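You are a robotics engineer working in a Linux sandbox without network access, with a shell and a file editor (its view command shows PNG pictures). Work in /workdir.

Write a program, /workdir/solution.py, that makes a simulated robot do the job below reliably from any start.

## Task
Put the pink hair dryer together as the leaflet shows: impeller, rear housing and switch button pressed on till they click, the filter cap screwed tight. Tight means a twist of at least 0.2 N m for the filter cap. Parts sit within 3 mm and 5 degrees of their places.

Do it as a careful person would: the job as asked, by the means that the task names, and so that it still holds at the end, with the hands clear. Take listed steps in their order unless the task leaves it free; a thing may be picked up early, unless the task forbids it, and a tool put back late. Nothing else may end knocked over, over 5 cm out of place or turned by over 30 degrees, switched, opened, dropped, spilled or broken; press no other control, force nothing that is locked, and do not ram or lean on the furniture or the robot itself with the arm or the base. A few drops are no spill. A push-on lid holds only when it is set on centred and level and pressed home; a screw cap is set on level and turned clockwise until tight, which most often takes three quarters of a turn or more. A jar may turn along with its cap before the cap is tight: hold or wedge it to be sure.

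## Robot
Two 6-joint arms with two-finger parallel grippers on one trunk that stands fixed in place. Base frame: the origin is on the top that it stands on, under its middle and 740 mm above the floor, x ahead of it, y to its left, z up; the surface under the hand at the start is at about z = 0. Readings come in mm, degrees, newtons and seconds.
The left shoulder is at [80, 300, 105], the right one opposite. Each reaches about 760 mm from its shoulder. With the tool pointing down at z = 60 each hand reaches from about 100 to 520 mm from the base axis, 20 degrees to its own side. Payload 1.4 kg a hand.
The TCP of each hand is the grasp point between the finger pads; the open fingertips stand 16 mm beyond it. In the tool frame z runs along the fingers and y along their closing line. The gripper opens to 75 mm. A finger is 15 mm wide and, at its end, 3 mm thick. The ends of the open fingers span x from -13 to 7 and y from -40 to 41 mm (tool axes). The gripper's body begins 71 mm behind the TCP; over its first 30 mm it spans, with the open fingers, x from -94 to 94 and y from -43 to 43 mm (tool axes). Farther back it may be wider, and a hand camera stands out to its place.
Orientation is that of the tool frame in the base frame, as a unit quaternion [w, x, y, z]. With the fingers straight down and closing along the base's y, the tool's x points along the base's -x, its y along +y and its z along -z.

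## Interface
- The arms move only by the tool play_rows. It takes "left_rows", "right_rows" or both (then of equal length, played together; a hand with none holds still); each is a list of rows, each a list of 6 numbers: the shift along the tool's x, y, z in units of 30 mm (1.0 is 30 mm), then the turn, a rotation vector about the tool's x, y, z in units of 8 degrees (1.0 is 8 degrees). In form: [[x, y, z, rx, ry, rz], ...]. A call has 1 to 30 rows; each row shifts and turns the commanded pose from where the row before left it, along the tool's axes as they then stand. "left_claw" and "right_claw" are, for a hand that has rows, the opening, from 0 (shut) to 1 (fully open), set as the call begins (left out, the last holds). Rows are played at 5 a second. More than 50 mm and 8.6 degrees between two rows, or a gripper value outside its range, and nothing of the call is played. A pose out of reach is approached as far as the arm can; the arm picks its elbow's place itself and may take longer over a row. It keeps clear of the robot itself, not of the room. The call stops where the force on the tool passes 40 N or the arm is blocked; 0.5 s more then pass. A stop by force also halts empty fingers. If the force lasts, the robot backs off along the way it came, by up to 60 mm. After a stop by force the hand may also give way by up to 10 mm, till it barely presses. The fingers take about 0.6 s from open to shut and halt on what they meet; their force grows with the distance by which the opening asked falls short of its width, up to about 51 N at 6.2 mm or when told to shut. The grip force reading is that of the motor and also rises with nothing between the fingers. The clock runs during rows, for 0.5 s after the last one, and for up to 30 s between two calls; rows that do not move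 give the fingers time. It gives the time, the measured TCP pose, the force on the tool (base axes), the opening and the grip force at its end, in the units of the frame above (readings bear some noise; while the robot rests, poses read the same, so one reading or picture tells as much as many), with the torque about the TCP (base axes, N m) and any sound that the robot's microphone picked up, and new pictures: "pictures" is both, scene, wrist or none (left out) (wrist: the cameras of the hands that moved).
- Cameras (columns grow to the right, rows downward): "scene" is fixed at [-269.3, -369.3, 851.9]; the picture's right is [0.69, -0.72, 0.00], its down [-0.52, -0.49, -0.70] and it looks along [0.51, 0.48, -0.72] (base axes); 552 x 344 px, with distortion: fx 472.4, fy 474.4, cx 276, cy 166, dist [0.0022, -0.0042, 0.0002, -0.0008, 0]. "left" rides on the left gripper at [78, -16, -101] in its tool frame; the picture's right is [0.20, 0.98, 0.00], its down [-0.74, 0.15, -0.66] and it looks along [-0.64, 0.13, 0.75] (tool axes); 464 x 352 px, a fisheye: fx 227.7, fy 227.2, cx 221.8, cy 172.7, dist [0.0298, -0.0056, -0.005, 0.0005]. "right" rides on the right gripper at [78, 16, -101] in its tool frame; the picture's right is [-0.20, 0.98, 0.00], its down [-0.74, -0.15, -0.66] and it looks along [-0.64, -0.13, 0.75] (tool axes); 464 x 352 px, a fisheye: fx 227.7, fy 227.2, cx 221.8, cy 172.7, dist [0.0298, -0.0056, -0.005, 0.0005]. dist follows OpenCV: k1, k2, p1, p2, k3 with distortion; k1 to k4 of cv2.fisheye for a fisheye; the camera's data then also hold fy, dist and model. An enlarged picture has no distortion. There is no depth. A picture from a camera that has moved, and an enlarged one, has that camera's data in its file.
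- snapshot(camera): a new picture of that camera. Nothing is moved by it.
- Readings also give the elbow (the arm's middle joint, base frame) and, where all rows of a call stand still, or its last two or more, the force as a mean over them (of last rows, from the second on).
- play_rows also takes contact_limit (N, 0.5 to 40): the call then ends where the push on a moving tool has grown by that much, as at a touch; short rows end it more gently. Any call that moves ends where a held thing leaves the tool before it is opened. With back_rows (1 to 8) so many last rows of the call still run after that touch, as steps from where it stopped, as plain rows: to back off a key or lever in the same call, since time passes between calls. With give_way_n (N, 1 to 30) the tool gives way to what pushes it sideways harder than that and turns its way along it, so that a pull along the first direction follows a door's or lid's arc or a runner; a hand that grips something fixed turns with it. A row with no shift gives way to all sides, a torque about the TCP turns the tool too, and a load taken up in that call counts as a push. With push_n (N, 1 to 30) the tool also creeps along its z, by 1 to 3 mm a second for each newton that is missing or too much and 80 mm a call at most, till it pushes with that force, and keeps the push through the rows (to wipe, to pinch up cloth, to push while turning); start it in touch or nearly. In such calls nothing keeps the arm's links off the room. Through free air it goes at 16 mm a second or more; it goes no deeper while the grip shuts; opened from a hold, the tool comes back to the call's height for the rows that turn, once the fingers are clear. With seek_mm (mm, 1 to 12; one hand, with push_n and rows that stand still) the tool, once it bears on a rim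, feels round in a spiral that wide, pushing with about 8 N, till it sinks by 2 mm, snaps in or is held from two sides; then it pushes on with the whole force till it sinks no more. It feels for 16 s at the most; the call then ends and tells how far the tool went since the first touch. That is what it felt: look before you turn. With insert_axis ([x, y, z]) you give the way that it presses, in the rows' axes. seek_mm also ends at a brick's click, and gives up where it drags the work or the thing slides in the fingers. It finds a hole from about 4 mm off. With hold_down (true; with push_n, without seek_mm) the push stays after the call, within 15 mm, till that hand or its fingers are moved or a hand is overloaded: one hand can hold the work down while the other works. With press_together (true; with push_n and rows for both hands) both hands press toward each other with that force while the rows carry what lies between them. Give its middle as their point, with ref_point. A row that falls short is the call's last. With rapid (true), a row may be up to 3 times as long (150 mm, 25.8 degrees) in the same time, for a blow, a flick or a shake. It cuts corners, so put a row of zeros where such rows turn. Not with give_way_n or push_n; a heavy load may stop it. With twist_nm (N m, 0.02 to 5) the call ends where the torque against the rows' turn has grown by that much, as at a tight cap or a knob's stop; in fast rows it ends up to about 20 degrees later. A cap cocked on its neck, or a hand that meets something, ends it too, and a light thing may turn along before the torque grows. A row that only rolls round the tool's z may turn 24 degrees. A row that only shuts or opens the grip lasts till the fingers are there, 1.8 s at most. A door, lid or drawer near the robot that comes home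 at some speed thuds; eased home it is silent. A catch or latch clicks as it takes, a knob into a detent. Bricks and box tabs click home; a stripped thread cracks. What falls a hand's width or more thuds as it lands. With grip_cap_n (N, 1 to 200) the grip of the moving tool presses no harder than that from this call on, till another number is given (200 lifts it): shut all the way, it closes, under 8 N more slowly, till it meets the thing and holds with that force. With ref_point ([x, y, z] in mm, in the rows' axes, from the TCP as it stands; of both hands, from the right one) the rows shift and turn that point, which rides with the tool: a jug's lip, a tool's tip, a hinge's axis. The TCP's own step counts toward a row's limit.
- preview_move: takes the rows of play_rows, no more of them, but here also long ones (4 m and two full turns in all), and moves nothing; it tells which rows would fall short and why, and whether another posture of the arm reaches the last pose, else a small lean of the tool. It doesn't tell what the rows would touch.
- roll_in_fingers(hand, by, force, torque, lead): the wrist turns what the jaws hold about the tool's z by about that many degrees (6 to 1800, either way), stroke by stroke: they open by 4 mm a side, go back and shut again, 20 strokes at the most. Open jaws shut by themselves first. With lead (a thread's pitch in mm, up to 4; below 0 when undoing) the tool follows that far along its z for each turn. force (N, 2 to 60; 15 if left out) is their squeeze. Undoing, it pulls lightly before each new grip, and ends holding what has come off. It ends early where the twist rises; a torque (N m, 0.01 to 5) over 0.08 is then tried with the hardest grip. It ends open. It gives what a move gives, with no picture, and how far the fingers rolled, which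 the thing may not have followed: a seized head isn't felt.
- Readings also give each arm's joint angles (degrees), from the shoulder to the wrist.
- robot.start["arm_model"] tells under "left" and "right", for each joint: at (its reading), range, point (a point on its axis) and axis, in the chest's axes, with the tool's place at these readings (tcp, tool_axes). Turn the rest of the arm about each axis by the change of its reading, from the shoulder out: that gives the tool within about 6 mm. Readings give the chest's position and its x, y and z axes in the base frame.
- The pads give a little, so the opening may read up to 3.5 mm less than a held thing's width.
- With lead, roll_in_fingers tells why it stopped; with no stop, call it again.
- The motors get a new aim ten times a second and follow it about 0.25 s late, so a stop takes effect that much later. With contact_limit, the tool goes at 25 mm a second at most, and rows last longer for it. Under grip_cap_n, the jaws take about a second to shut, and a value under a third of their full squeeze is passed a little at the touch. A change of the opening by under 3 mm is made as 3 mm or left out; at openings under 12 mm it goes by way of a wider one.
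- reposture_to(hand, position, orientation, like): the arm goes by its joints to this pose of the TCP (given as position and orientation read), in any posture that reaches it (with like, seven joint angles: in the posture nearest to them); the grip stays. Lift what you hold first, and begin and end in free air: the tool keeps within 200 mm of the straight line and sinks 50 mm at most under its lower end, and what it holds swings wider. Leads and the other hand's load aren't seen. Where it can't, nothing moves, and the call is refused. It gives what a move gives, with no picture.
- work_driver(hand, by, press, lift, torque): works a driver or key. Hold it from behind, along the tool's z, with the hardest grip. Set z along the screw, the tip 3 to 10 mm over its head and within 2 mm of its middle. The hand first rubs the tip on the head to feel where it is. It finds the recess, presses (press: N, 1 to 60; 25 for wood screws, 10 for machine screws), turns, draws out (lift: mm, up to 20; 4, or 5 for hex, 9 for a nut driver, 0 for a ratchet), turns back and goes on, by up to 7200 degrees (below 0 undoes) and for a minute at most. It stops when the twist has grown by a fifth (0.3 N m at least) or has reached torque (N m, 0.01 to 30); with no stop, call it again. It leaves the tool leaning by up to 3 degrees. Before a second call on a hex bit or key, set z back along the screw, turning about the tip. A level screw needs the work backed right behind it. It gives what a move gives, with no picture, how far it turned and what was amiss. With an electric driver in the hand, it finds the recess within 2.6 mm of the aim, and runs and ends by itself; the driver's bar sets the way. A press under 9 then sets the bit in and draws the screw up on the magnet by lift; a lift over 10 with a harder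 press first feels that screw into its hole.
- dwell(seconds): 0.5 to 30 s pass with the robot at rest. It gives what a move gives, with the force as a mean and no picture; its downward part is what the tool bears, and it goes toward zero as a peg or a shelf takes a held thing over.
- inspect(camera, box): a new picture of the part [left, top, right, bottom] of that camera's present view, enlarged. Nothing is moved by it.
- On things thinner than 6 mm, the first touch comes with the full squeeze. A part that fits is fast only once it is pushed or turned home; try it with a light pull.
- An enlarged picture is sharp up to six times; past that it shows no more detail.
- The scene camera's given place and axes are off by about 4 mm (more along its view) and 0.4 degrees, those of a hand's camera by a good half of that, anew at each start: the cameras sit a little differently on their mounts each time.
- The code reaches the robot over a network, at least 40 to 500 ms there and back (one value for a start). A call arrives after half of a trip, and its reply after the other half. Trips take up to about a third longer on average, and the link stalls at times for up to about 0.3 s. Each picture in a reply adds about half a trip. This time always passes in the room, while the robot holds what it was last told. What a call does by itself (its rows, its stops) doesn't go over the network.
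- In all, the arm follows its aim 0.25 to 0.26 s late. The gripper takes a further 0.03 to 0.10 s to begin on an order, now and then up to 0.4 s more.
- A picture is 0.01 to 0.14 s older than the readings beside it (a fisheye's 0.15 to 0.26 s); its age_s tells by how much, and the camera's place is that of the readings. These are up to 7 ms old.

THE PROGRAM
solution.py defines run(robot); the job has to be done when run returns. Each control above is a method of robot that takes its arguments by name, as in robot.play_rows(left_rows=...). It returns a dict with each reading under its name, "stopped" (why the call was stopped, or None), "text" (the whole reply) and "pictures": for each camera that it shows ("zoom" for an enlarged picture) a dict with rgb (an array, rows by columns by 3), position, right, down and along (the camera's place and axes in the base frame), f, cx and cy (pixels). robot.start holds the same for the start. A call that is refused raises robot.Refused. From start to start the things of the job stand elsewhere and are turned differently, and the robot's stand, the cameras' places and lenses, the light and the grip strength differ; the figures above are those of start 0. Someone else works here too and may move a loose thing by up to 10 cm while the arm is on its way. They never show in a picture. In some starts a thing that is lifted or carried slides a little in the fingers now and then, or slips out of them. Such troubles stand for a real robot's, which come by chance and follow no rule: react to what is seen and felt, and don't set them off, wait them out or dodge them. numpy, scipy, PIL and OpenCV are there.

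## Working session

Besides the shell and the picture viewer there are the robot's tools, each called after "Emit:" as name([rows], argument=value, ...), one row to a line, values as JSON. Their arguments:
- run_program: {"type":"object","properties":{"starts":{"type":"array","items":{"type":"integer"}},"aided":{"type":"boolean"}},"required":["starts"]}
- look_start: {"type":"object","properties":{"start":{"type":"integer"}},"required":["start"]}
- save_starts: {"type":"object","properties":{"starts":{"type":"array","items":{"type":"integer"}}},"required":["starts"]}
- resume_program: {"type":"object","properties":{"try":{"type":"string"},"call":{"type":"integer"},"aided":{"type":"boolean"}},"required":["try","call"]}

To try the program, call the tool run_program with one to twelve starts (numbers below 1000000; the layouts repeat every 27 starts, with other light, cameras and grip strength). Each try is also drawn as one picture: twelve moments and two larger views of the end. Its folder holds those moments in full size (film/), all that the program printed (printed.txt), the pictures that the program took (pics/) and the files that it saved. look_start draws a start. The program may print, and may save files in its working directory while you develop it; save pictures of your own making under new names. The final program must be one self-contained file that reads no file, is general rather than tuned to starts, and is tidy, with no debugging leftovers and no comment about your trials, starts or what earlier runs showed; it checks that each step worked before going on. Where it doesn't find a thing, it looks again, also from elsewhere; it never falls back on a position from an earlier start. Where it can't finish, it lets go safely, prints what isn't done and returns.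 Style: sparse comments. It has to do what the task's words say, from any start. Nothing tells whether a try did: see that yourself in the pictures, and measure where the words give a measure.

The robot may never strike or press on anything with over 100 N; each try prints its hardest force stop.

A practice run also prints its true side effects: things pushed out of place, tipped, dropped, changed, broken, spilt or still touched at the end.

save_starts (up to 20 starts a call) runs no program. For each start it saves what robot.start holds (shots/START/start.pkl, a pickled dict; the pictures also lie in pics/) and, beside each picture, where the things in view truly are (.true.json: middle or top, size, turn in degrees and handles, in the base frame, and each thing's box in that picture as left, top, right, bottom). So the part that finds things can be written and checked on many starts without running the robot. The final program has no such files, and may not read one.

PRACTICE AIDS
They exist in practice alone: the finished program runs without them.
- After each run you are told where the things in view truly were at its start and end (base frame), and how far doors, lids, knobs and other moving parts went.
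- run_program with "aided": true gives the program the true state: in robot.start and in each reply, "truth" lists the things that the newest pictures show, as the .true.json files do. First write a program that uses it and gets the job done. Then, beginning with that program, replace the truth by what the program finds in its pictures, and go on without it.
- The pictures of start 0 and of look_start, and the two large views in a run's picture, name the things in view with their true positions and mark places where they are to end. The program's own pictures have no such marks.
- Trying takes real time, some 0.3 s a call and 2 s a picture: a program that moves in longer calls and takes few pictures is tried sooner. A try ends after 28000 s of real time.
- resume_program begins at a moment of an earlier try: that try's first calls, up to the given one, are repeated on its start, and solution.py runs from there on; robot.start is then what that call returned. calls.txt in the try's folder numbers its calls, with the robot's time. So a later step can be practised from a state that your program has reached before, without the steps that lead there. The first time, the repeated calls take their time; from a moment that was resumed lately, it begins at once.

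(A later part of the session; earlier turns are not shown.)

View /workdir/runs/032_start1003/film.png

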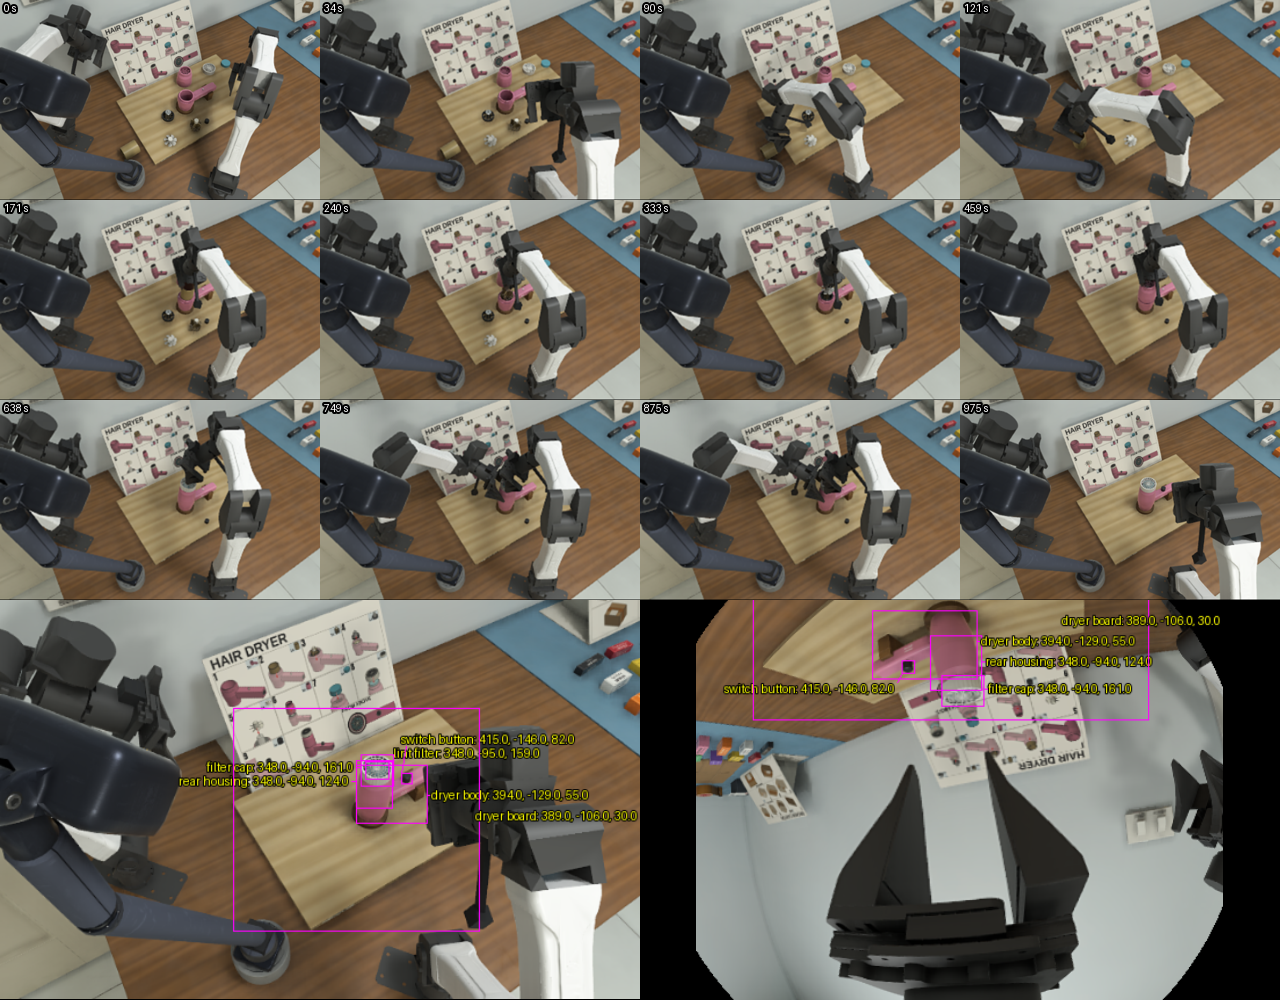

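View /workdir/runs/032_start1011/film.png

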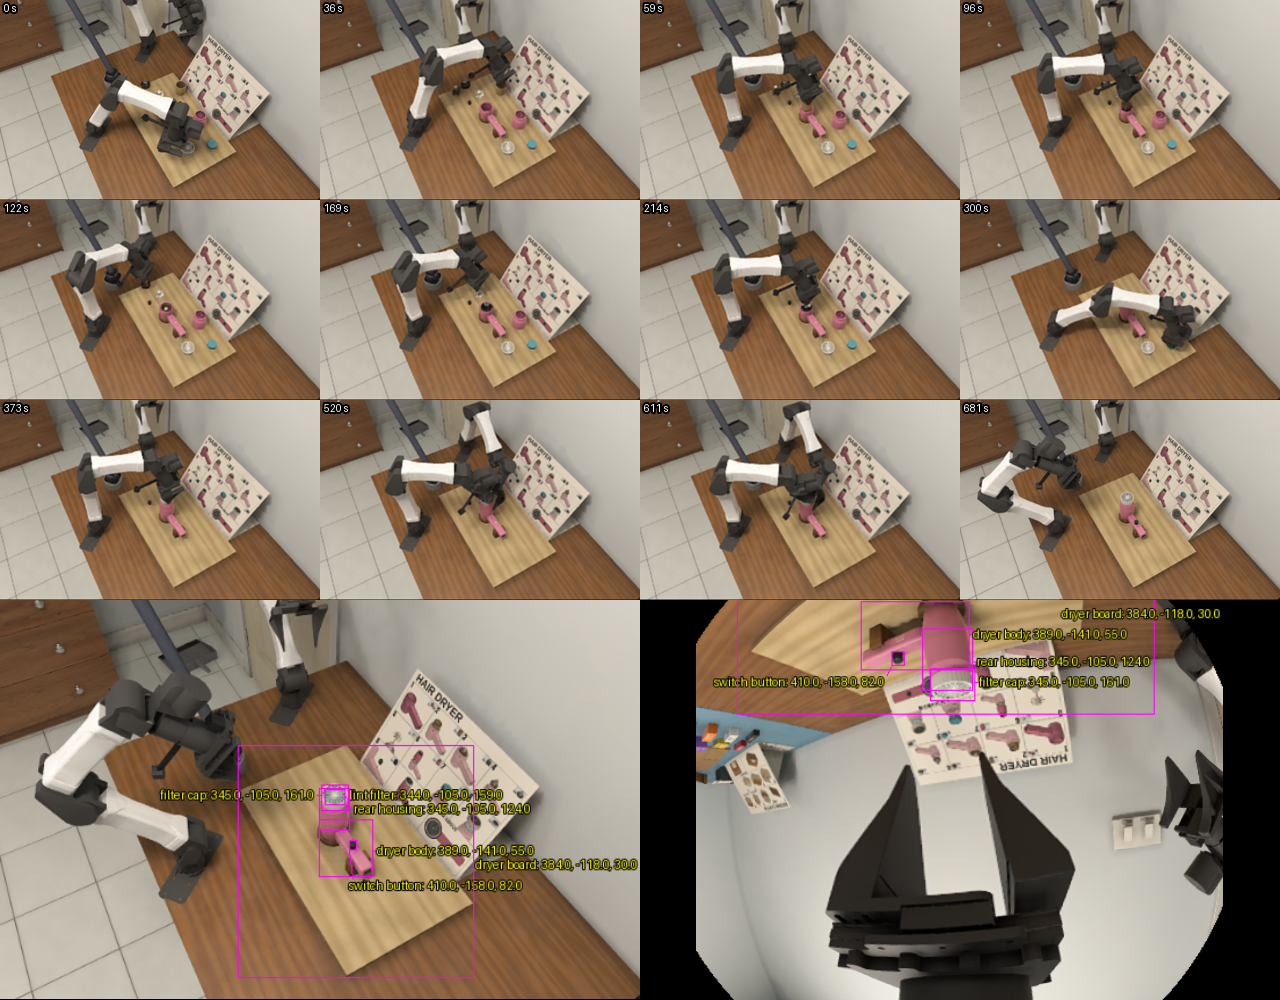

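```bash
cd /workdir && ls runs/032_start1003 && head -c 1200 runs/032_start1003/calls.txt && for d in runs/032_start*; do echo "$d: $(tr '\n' '|' < $d/printed.txt | cut -c1-300)"; done
```

```text
calls.txt
film
film.png
pics
printed.txt
solution.py
1 0.1 s inspect
2 3.5 s play_rows
3 6.1 s play_rows
4 6.4 s inspect
5 6.7 s inspect
6 7.1 s inspect
7 9.0 s play_rows
8 9.3 s inspect
9 11.5 s play_rows
10 11.7 s inspect
11 14.0 s play_rows
12 14.3 s inspect
13 16.4 s play_rows
14 16.7 s inspect
15 17.1 s inspect
16 18.8 s play_rows
17 19.1 s inspect
18 21.7 s play_rows
19 21.9 s inspect
20 24.3 s play_rows
21 24.5 s inspect
22 26.9 s play_rows
23 27.1 s inspect
24 28.1 s inspect
25 28.5 s inspect
26 29.3 s inspect
27 29.6 s inspect
28 30.7 s inspect
29 31.6 s inspect
30 32.0 s inspect
31 33.6 s inspect
32 33.9 s inspect
33 35.7 s inspect
34 36.0 s inspect
35 37.1 s inspect
36 37.5 s inspect
37 39.1 s inspect
38 39.5 s inspect
39 40.5 s inspect
40 40.8 s inspect
41 42.0 s inspect
42 42.4 s inspect
43 43.7 s inspect
44 44.0 s inspect
45 46.5 s inspect
46 46.9 s inspect
47 62.3 s play_rows
48 62.5 s inspect
49 62.9 s inspect
50 63.3 s inspect
51 63.9 s inspect
52 75.5 s play_rows
53 75.7 s inspect
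54 76.1 s inspect
55 76.5 s inspect
56 77.0 s inspect
57 79.8 s play_rows
58 80.0 s inspect
59 82.2 s play_rows
60 82.5 s inspect
61 83.9 s play_rows
62 85.0 s play_rows
63 86.2 s play_rows
64 89.7 s play_rows
65 91.7 s play_rows
66 91.9 sruns/032_start1001: The hair dryer is put together.|
runs/032_start1002: The hair dryer is put together.|
runs/032_start1003: Trouble: the right arm stopped: stopped in row 26 (right hand): the held thing left the tool; the commanded pose is now the measured one.|The hair dryer is put together.|
runs/032_start1004: The hair dryer is put together.|
runs/032_start1005: Trouble: the left arm stopped: stopped in row 6 (left hand): the held thing left the tool; the commanded pose is now the measured one.|Trouble: the filter cap is no longer where it was.|Trouble: the filter cap is no longer where it was.|The hair dryer is put together.|
runs/032_start1006: Trouble: the dryer impeller is no longer where it was.|Trouble: the dryer impeller is no longer where it was.|The hair dryer is put together.|
runs/032_start1007: The hair dryer is put together.|
runs/032_start1008: Trouble: the dryer motor is no longer where it was.|Trouble: the fingers missed the lint filter.|Trouble: the lint filter is no longer where it was.|The hair dryer is put together.|
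runs/032_start1009: The hair dryer is put together.|
runs/032_start1010: The hair dryer is put together.|
runs/032_start1011: The hair dryer is put together.|
runs/032_start26: The hair dryer is put together.|
```

View /workdir/runs/032_start1005/film.png

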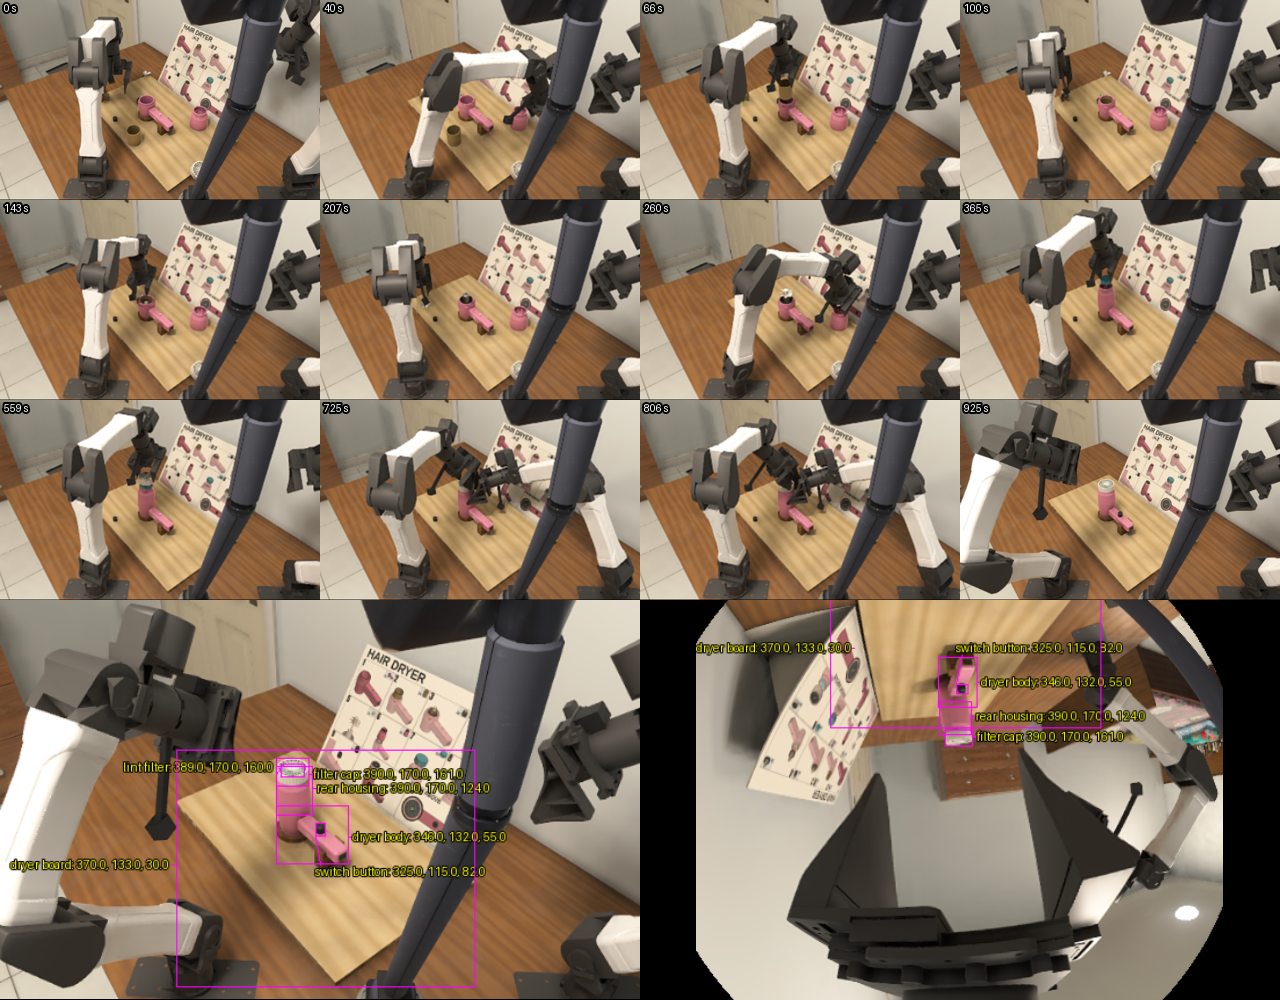

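View /workdir/runs/032_start1006/film.png

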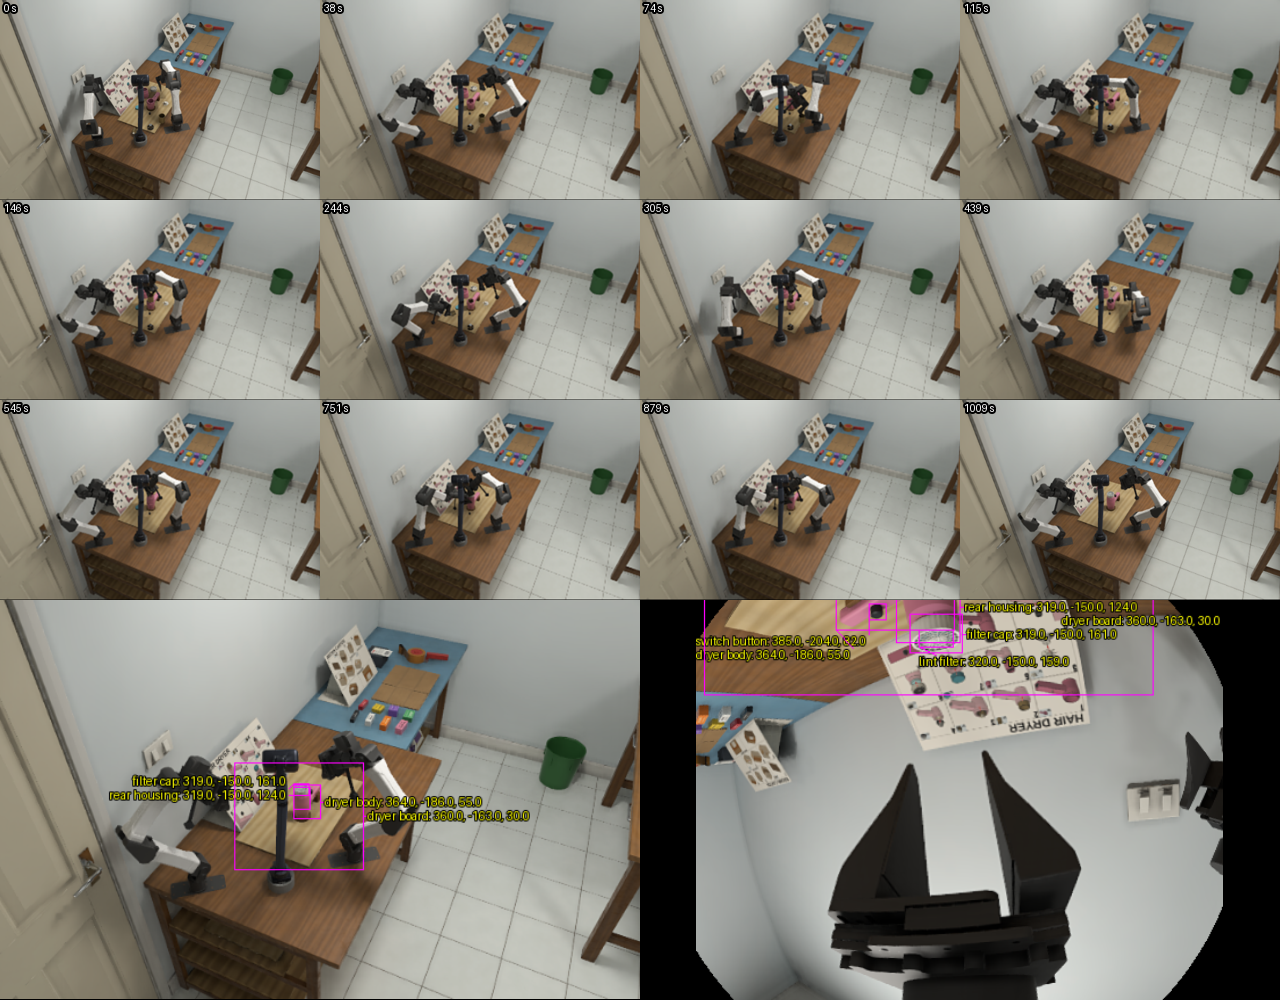

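View /workdir/runs/032_start1008/film.png

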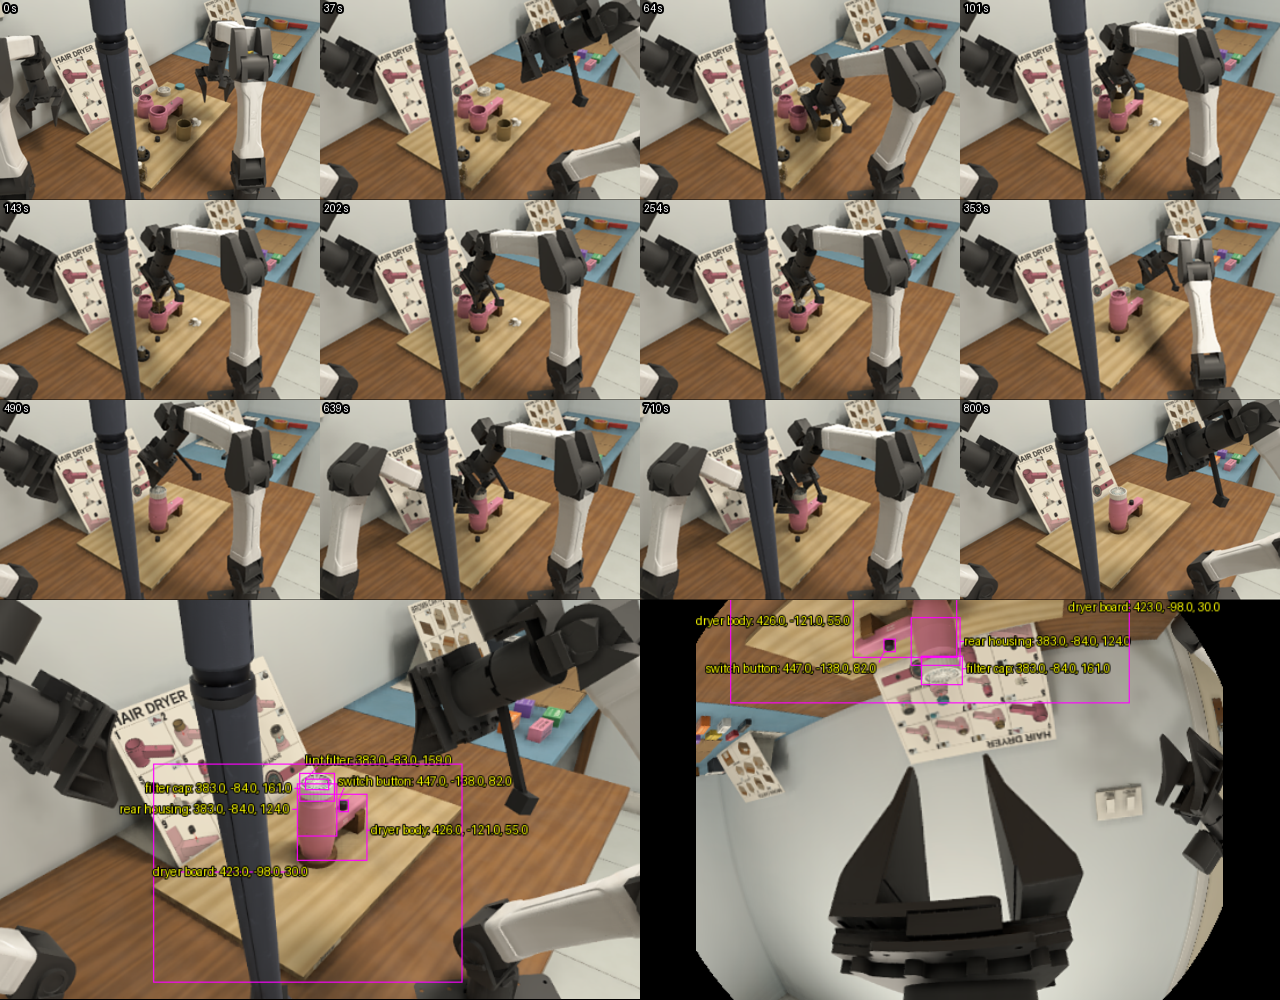

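Emit:
run_program(starts=[1012,1013,1014,1015,1016,1017,1018,1019,1020,1021,1022,1023])

```text
start 1012: the program ran to its end; ended at 774 s after 660 calls; force stops 0; side effects: none; picture: runs/033_start1012/film.png
truly, at the start (base frame, mm): mica liner middle [608.0, 281.0, 44.0], turned 100.0 degrees; heater core middle [496.0, 325.0, 43.0], turned -43.0 degrees; dryer motor middle [351.0, 266.0, 37.0], turned 135.0 degrees; lint filter middle [327.0, -71.0, 22.0], turned -162.0 degrees; dryer impeller middle [426.0, 366.0, 25.0], turned -110.0 degrees; rear housing middle [460.0, 12.0, 52.0], turned -131.0 degrees; filter cap middle [265.0, -129.0, 24.0], turned -153.0 degrees; switch button middle [491.0, 260.0, 22.0], turned -141.0 degrees; dryer body middle [378.0, 99.0, 55.0], turned -128.0 degrees; dryer board middle [401.0, 103.0, 30.0], turned -128.0 degrees; dryer leaflet middle [613.0, -60.0, 133.0], turned -127.0 degrees
truly, at the end (base frame, mm): mica liner middle [414.0, 145.0, 56.0], turned 77.0 degrees; heater core middle [414.0, 145.0, 55.0], turned -67.0 degrees; dryer motor middle [415.0, 144.0, 109.0], turned 111.0 degrees; lint filter middle [415.0, 145.0, 159.0], turned -126.0 degrees; dryer impeller middle [414.0, 145.0, 133.0], turned -148.0 degrees; rear housing middle [414.0, 145.0, 124.0], turned -126.0 degrees; filter cap middle [414.0, 145.0, 161.0], turned -114.0 degrees; switch button middle [361.0, 78.0, 82.0], turned -177.0 degrees; dryer body middle [378.0, 99.0, 55.0], turned -129.0 degrees; dryer board middle [401.0, 103.0, 30.0], turned -128.0 degrees
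The hair dryer is put together.

start 1013: the program ran to its end; ended at 963 s after 720 calls; force stops 0; side effects: none; picture: runs/033_start1013/film.png
truly, at the start (base frame, mm): mica liner middle [538.0, 138.0, 44.0], turned 26.0 degrees; heater core middle [647.0, 167.0, 43.0], turned 105.0 degrees; dryer motor middle [370.0, 226.0, 37.0], turned 18.0 degrees; lint filter middle [376.0, -67.0, 22.0], turned 59.0 degrees; dryer impeller middle [269.0, 214.0, 19.0], turned -157.0 degrees; rear housing middle [467.0, 23.0, 52.0], turned 61.0 degrees; filter cap middle [233.0, -143.0, 20.0], turned 147.0 degrees; switch button middle [262.0, 105.0, 22.0], turned 25.0 degrees; dryer body middle [378.0, 93.0, 55.0], turned -136.0 degrees; dryer board middle [401.0, 94.0, 30.0], turned -136.0 degrees; dryer leaflet middle [584.0, -96.0, 133.0], turned -136.0 degrees
truly, at the end (base frame, mm): mica liner middle [420.0, 132.0, 56.0], turned 16.0 degrees; dryer motor middle [420.0, 133.0, 109.0], turned 10.0 degrees; lint filter middle [420.0, 133.0, 159.0], turned 33.0 degrees; dryer impeller middle [419.0, 133.0, 133.0], turned -124.0 degrees; rear housing middle [420.0, 133.0, 124.0], turned 66.0 degrees; filter cap middle [420.0, 133.0, 161.0], turned -141.0 degrees; switch button middle [358.0, 74.0, 82.0], turned 44.0 degrees; dryer body middle [378.0, 93.0, 55.0], turned -137.0 degrees; dryer board middle [401.0, 94.0, 30.0], turned -136.0 degrees
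Trouble: the lint filter is no longer where it was.
The hair dryer is put together.

start 1014: the program ran to its end; ended at 943 s after 678 calls; force stops 0; side effects: none; picture: runs/033_start1014/film.png
truly, at the start (base frame, mm): mica liner middle [559.0, 118.0, 44.0], turned -173.0 degrees; heater core middle [467.0, 230.0, 43.0], turned -173.0 degrees; dryer motor middle [461.0, 378.0, 31.0], turned -54.0 degrees; lint filter middle [364.0, -45.0, 22.0], turned -46.0 degrees; dryer impeller middle [338.0, 187.0, 25.0], turned 33.0 degrees; rear housing middle [482.0, 25.0, 52.0], turned 18.0 degrees; filter cap middle [185.0, -93.0, 17.0], turned 64.0 degrees; switch button middle [271.0, 122.0, 22.0], turned 101.0 degrees; dryer body middle [394.0, 103.0, 55.0], turned -140.0 degrees; dryer board middle [417.0, 103.0, 30.0], turned -140.0 degrees; dryer leaflet middle [587.0, -100.0, 133.0], turned -140.0 degrees
truly, at the end (base frame, mm): mica liner middle [437.0, 140.0, 56.0], turned -178.0 degrees; heater core middle [437.0, 140.0, 55.0], turned 180.0 degrees; dryer motor middle [438.0, 139.0, 109.0], turned -14.0 degrees; lint filter middle [437.0, 139.0, 159.0], turned -25.0 degrees; dryer impeller middle [438.0, 139.0, 133.0], turned 38.0 degrees; rear housing middle [437.0, 139.0, 124.0], turned 25.0 degrees; filter cap middle [437.0, 139.0, 161.0], turned 112.0 degrees; switch button middle [372.0, 85.0, 82.0], turned 112.0 degrees; dryer body middle [393.0, 102.0, 55.0], turned -140.0 degrees; dryer board middle [417.0, 103.0, 30.0], turned -140.0 degrees
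The hair dryer is put together.

start 1015: the program ran to its end; ended at 782 s after 655 calls; force stops 0; side effects: none; picture: runs/033_start1015/film.png
truly, at the start (base frame, mm): mica liner middle [419.0, 284.0, 44.0], turned 40.0 degrees; heater core middle [586.0, 281.0, 43.0], turned 30.0 degrees; dryer motor middle [524.0, 405.0, 32.0], turned 179.0 degrees; lint filter middle [244.0, -68.0, 22.0], turned 123.0 degrees; dryer impeller middle [162.0, 177.0, 25.0], turned 178.0 degrees; rear housing middle [415.0, 77.0, 52.0], turned 113.0 degrees; filter cap middle [272.0, 4.0, 24.0], turned 50.0 degrees; switch button middle [204.0, 120.0, 22.0], turned -141.0 degrees; dryer body middle [328.0, 163.0, 55.0], turned -137.0 degrees; dryer board middle [351.0, 164.0, 30.0], turned -137.0 degrees; dryer leaflet middle [566.0, -1.0, 133.0], turned -137.0 degrees
truly, at the end (base frame, mm): mica liner middle [371.0, 202.0, 56.0], turned 57.0 degrees; heater core middle [372.0, 202.0, 55.0], turned 14.0 degrees; dryer motor middle [371.0, 202.0, 109.0], turned 126.0 degrees; lint filter middle [371.0, 201.0, 159.0], turned 170.0 degrees; rear housing middle [371.0, 202.0, 124.0], turned 126.0 degrees; filter cap middle [371.0, 202.0, 161.0], turned 96.0 degrees; switch button middle [309.0, 144.0, 82.0], turned -82.0 degrees; dryer body middle [329.0, 162.0, 55.0], turned -137.0 degrees; dryer board middle [351.0, 164.0, 30.0], turned -137.0 degrees
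Trouble: the mica liner is no longer where it was.
Trouble: the left arm stopped: stopped in row 7 (left hand): the held thing left the tool; the commanded pose is now the measured one.
The hair dryer is put together.

start 1016: the program ran to its end; ended at 882 s after 720 calls; force stops 0; side effects: none; picture: runs/033_start1016/film.png
truly, at the start (base frame, mm): mica liner middle [211.0, 22.0, 44.0], turned 50.0 degrees; heater core middle [190.0, -201.0, 22.0], turned 130.0 degrees; dryer motor middle [317.0, -199.0, 37.0], turned -126.0 degrees; lint filter middle [485.0, -33.0, 22.0], turned -111.0 degrees; dryer impeller middle [411.0, -308.0, 25.0], turned -13.0 degrees; rear housing middle [567.0, -157.0, 52.0], turned 56.0 degrees; filter cap middle [570.0, -290.0, 24.0], turned 26.0 degrees; switch button middle [446.0, -369.0, 22.0], turned 119.0 degrees; dryer body middle [410.0, -135.0, 55.0], turned -49.0 degrees; dryer board middle [410.0, -112.0, 30.0], turned -49.0 degrees; dryer leaflet middle [611.0, 60.0, 133.0], turned -49.0 degrees
truly, at the end (base frame, mm): lint filter middle [372.0, -92.0, 159.0], turned -70.0 degrees; rear housing middle [372.0, -92.0, 124.0], turned 73.0 degrees; filter cap middle [372.0, -92.0, 161.0], turned 66.0 degrees; switch button middle [428.0, -156.0, 82.0], turned 175.0 degrees; dryer body middle [410.0, -136.0, 55.0], turned -49.0 degrees; dryer board middle [410.0, -112.0, 30.0], turned -49.0 degrees
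Trouble: out of the right arm's reach.
The hair dryer is put together.

start 1017: the program ran to its end; ended at 1484 s after 819 calls; force stops 0; side effects: none; picture: runs/033_start1017/film.png
truly, at the start (base frame, mm): mica liner middle [591.0, 152.0, 44.0], turned 121.0 degrees; heater core middle [628.0, 334.0, 22.0], turned -51.0 degrees; dryer motor middle [431.0, 264.0, 37.0], turned -176.0 degrees; lint filter middle [286.0, -68.0, 22.0], turned -107.0 degrees; dryer impeller middle [320.0, 289.0, 25.0], turned 121.0 degrees; rear housing middle [219.0, 37.0, 52.0], turned -18.0 degrees; filter cap middle [455.0, 98.0, 24.0], turned 121.0 degrees; switch button middle [113.0, 182.0, 9.0], turned 32.0 degrees; dryer body middle [355.0, 127.0, 55.0], turned -140.0 degrees; dryer board middle [378.0, 127.0, 30.0], turned -140.0 degrees; dryer leaflet middle [557.0, -72.0, 133.0], turned -139.0 degrees
truly, at the end (base frame, mm): heater core middle [396.0, 165.0, 55.0], turned 37.0 degrees; dryer motor middle [398.0, 164.0, 109.0], turned 162.0 degrees; dryer impeller middle [399.0, 164.0, 133.0], turned 99.0 degrees; rear housing middle [397.0, 164.0, 124.0], turned 22.0 degrees; filter cap middle [397.0, 164.0, 161.0], turned 119.0 degrees; switch button middle [333.0, 109.0, 82.0], turned 105.0 degrees; dryer body middle [354.0, 127.0, 55.0], turned -139.0 degrees; dryer board middle [378.0, 127.0, 30.0], turned -140.0 degrees
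The hair dryer is put together.

start 1018: the program ran to its end; ended at 1209 s after 882 calls; force stops 0; side effects: none; picture: runs/033_start1018/film.png
truly, at the start (base frame, mm): mica liner middle [338.0, 99.0, 44.0], turned -153.0 degrees; heater core middle [208.0, 1.0, 43.0], turned 155.0 degrees; dryer motor middle [382.0, -219.0, 37.0], turned 134.0 degrees; lint filter middle [624.0, -200.0, 22.0], turned -120.0 degrees; dryer impeller middle [182.0, -82.0, 25.0], turned -13.0 degrees; rear housing middle [473.0, -39.0, 52.0], turned 59.0 degrees; filter cap middle [544.0, -332.0, 24.0], turned 61.0 degrees; switch button middle [254.0, -141.0, 22.0], turned 163.0 degrees; dryer body middle [413.0, -146.0, 55.0], turned -47.0 degrees; dryer board middle [412.0, -123.0, 30.0], turned -47.0 degrees; dryer leaflet middle [607.0, 57.0, 133.0], turned -47.0 degrees
truly, at the end (base frame, mm): mica liner middle [374.0, -104.0, 56.0], turned 178.0 degrees; heater core middle [374.0, -103.0, 55.0], turned 128.0 degrees; lint filter middle [375.0, -104.0, 159.0], turned 143.0 degrees; rear housing middle [375.0, -104.0, 124.0], turned 76.0 degrees; filter cap middle [375.0, -104.0, 161.0], turned 100.0 degrees; switch button middle [432.0, -167.0, 82.0], turned 173.0 degrees; dryer body middle [414.0, -147.0, 55.0], turned -48.0 degrees; dryer board middle [412.0, -123.0, 30.0], turned -47.0 degrees
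Trouble: the lint filter does not go in.
The hair dryer is put together.

start 1019: the program ran to its end; ended at 969 s after 743 calls; force stops 0; side effects: none; picture: runs/033_start1019/film.png
truly, at the start (base frame, mm): mica liner middle [668.0, 320.0, 25.0], turned -61.0 degrees; heater core middle [355.0, 299.0, 43.0], turned 150.0 degrees; dryer motor middle [448.0, 407.0, 37.0], turned 143.0 degrees; lint filter middle [268.0, -111.0, 22.0], turned 136.0 degrees; dryer impeller middle [286.0, 363.0, 25.0], turned 102.0 degrees; rear housing middle [82.0, -144.0, 38.0], turned 109.0 degrees; filter cap middle [243.0, 27.0, 24.0], turned 36.0 degrees; switch button middle [112.0, 137.0, 22.0], turned -69.0 degrees; dryer body middle [309.0, 167.0, 55.0], turned -128.0 degrees; dryer board middle [332.0, 171.0, 30.0], turned -128.0 degrees; dryer leaflet middle [540.0, 7.0, 133.0], turned -128.0 degrees
truly, at the end (base frame, mm): mica liner middle [346.0, 212.0, 56.0], turned 118.0 degrees; heater core middle [346.0, 212.0, 55.0], turned 130.0 degrees; dryer motor middle [346.0, 212.0, 109.0], turned 110.0 degrees; lint filter middle [347.0, 212.0, 159.0], turned 175.0 degrees; dryer impeller middle [347.0, 211.0, 133.0], turned 50.0 degrees; rear housing middle [346.0, 212.0, 124.0], turned 91.0 degrees; filter cap middle [346.0, 212.0, 161.0], turned 100.0 degrees; switch button middle [293.0, 146.0, 82.0], turned -5.0 degrees; dryer body middle [310.0, 167.0, 55.0], turned -129.0 degrees; dryer board middle [332.0, 171.0, 30.0], turned -128.0 degrees
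Trouble: the dryer impeller is no longer where it was.
Trouble: the rear housing is no longer where it was.
The hair dryer is put together.

start 1020: the program ran to its end; ended at 1062 s after 651 calls; force stops 0; side effects: none; picture: runs/033_start1020/film.png
truly, at the start (base frame, mm): mica liner middle [459.0, 381.0, 44.0], turned 39.0 degrees; heater core middle [634.0, 255.0, 43.0], turned 65.0 degrees; dryer motor middle [580.0, 335.0, 32.0], turned 146.0 degrees; lint filter middle [202.0, -119.0, 8.0], turned -134.0 degrees; dryer impeller middle [221.0, 172.0, 21.0], turned 178.0 degrees; rear housing middle [425.0, -12.0, 52.0], turned -133.0 degrees; filter cap middle [267.0, 3.0, 24.0], turned 110.0 degrees; dryer body middle [377.0, 105.0, 55.0], turned -133.0 degrees; dryer board middle [400.0, 107.0, 30.0], turned -133.0 degrees; dryer leaflet middle [593.0, -74.0, 133.0], turned -133.0 degrees
truly, at the end (base frame, mm): mica liner middle [417.0, 148.0, 56.0], turned 0.0 degrees; heater core middle [417.0, 148.0, 55.0], turned 43.0 degrees; dryer motor middle [416.0, 147.0, 109.0], turned 146.0 degrees; rear housing middle [416.0, 148.0, 124.0], turned -112.0 degrees; filter cap middle [416.0, 148.0, 161.0], turned 78.0 degrees; switch button middle [358.0, 86.0, 82.0], turned 82.0 degrees; dryer body middle [377.0, 105.0, 55.0], turned -133.0 degrees; dryer board middle [400.0, 107.0, 30.0], turned -133.0 degrees
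Trouble: the left arm stopped: stopped in row 8 (left hand): the held thing left the tool; the commanded pose is now the measured one.
The hair dryer is put together.

start 1021: the program ran to its end; ended at 833 s after 717 calls; force stops 0; side effects: none; picture: runs/033_start1021/film.png
truly, at the start (base frame, mm): mica liner middle [266.0, -280.0, 44.0], turned 45.0 degrees; heater core middle [212.0, -56.0, 43.0], turned -25.0 degrees; dryer motor middle [168.0, -240.0, 31.0], turned -152.0 degrees; lint filter middle [400.0, -89.0, 22.0], turned -113.0 degrees; dryer impeller middle [85.0, -91.0, 25.0], turned -1.0 degrees; rear housing middle [547.0, -364.0, 46.0], turned 134.0 degrees; filter cap middle [524.0, -236.0, 24.0], turned 18.0 degrees; switch button middle [371.0, -318.0, 22.0], turned 126.0 degrees; dryer body middle [335.0, -175.0, 55.0], turned -47.0 degrees; dryer board middle [334.0, -152.0, 30.0], turned -47.0 degrees; dryer leaflet middle [528.0, 28.0, 133.0], turned -47.0 degrees
truly, at the end (base frame, mm): mica liner middle [296.0, -134.0, 56.0], turned 97.0 degrees; lint filter middle [297.0, -134.0, 159.0], turned -20.0 degrees; rear housing middle [297.0, -134.0, 124.0], turned -158.0 degrees; filter cap middle [297.0, -134.0, 161.0], turned 30.0 degrees; switch button middle [355.0, -196.0, 82.0], turned 135.0 degrees; dryer body middle [336.0, -176.0, 55.0], turned -47.0 degrees; dryer board middle [334.0, -152.0, 30.0], turned -47.0 degrees
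Trouble: the switch button is no longer where it was.
The hair dryer is put together.

start 1022: the program ran to its end; ended at 870 s after 627 calls; force stops 0; side effects: none; picture: runs/033_start1022/film.png
truly, at the start (base frame, mm): mica liner middle [140.0, -20.0, 44.0], turned -110.0 degrees; heater core middle [246.0, -145.0, 43.0], turned -133.0 degrees; dryer motor middle [230.0, 7.0, 37.0], turned 42.0 degrees; lint filter middle [514.0, -235.0, 22.0], turned -52.0 degrees; dryer impeller middle [324.0, -263.0, 25.0], turned 135.0 degrees; rear housing middle [439.0, -33.0, 52.0], turned 58.0 degrees; filter cap middle [601.0, -297.0, 19.0], turned -42.0 degrees; switch button middle [196.0, -73.0, 22.0], turned 73.0 degrees; dryer body middle [383.0, -127.0, 55.0], turned -47.0 degrees; dryer board middle [382.0, -103.0, 30.0], turned -47.0 degrees; dryer leaflet middle [577.0, 76.0, 133.0], turned -47.0 degrees
truly, at the end (base frame, mm): dryer motor middle [344.0, -85.0, 109.0], turned 21.0 degrees; lint filter middle [344.0, -85.0, 159.0], turned -15.0 degrees; rear housing middle [344.0, -85.0, 124.0], turned 36.0 degrees; filter cap middle [344.0, -85.0, 161.0], turned 16.0 degrees; switch button middle [402.0, -147.0, 82.0], turned 57.0 degrees; dryer body middle [383.0, -127.0, 55.0], turned -47.0 degrees; dryer board middle [382.0, -103.0, 30.0], turned -47.0 degrees
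The hair dryer is put together.

start 1023: the program ran to its end; ended at 880 s after 677 calls; force stops 0; side effects: none; picture: runs/033_start1023/film.png
truly, at the start (base frame, mm): mica liner middle [98.0, -100.0, 44.0], turned -105.0 degrees; heater core middle [243.0, -31.0, 43.0], turned -134.0 degrees; dryer motor middle [173.0, -173.0, 37.0], turned -87.0 degrees; lint filter middle [618.0, -221.0, 22.0], turned 83.0 degrees; dryer impeller middle [312.0, -230.0, 25.0], turned -147.0 degrees; rear housing middle [468.0, -132.0, 52.0], turned 47.0 degrees; filter cap middle [518.0, -253.0, 24.0], turned 46.0 degrees; switch button middle [231.0, -213.0, 22.0], turned 132.0 degrees; dryer body middle [349.0, -154.0, 55.0], turned -44.0 degrees; dryer board middle [347.0, -131.0, 30.0], turned -44.0 degrees; dryer leaflet middle [553.0, 42.0, 133.0], turned -44.0 degrees
truly, at the end (base frame, mm): heater core middle [307.0, -114.0, 55.0], turned -140.0 degrees; lint filter middle [308.0, -115.0, 159.0], turned 99.0 degrees; rear housing middle [308.0, -115.0, 124.0], turned 33.0 degrees; filter cap middle [308.0, -115.0, 161.0], turned 55.0 degrees; switch button middle [369.0, -174.0, 82.0], turned -170.0 degrees; dryer body middle [350.0, -155.0, 55.0], turned -44.0 degrees; dryer board middle [347.0, -131.0, 30.0], turned -44.0 degrees
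The hair dryer is put together.
```

```bash
cd /workdir && cmp solution.py old/final_032.py && cmp solution.py runs/033_start1023/solution.py && echo same && ls runs/033_start1020/film runs/033_start1017/film && ls runs/033_start1020/pics | wc -l
```

```text
same
runs/033_start1017/film:
00_0s.png
01_38s.png
02_82s.png
03_158s.png
04_240s.png
05_334s.png
06_494s.png
07_684s.png
08_889s.png
09_1096s.png
10_1281s.png
11_1484s.png

runs/033_start1020/film:
00_0s.png
01_37s.png
02_86s.png
03_123s.png
04_169s.png
05_235s.png
06_375s.png
07_521s.png
08_643s.png
09_752s.png
10_929s.png
11_1062s.png
492
```

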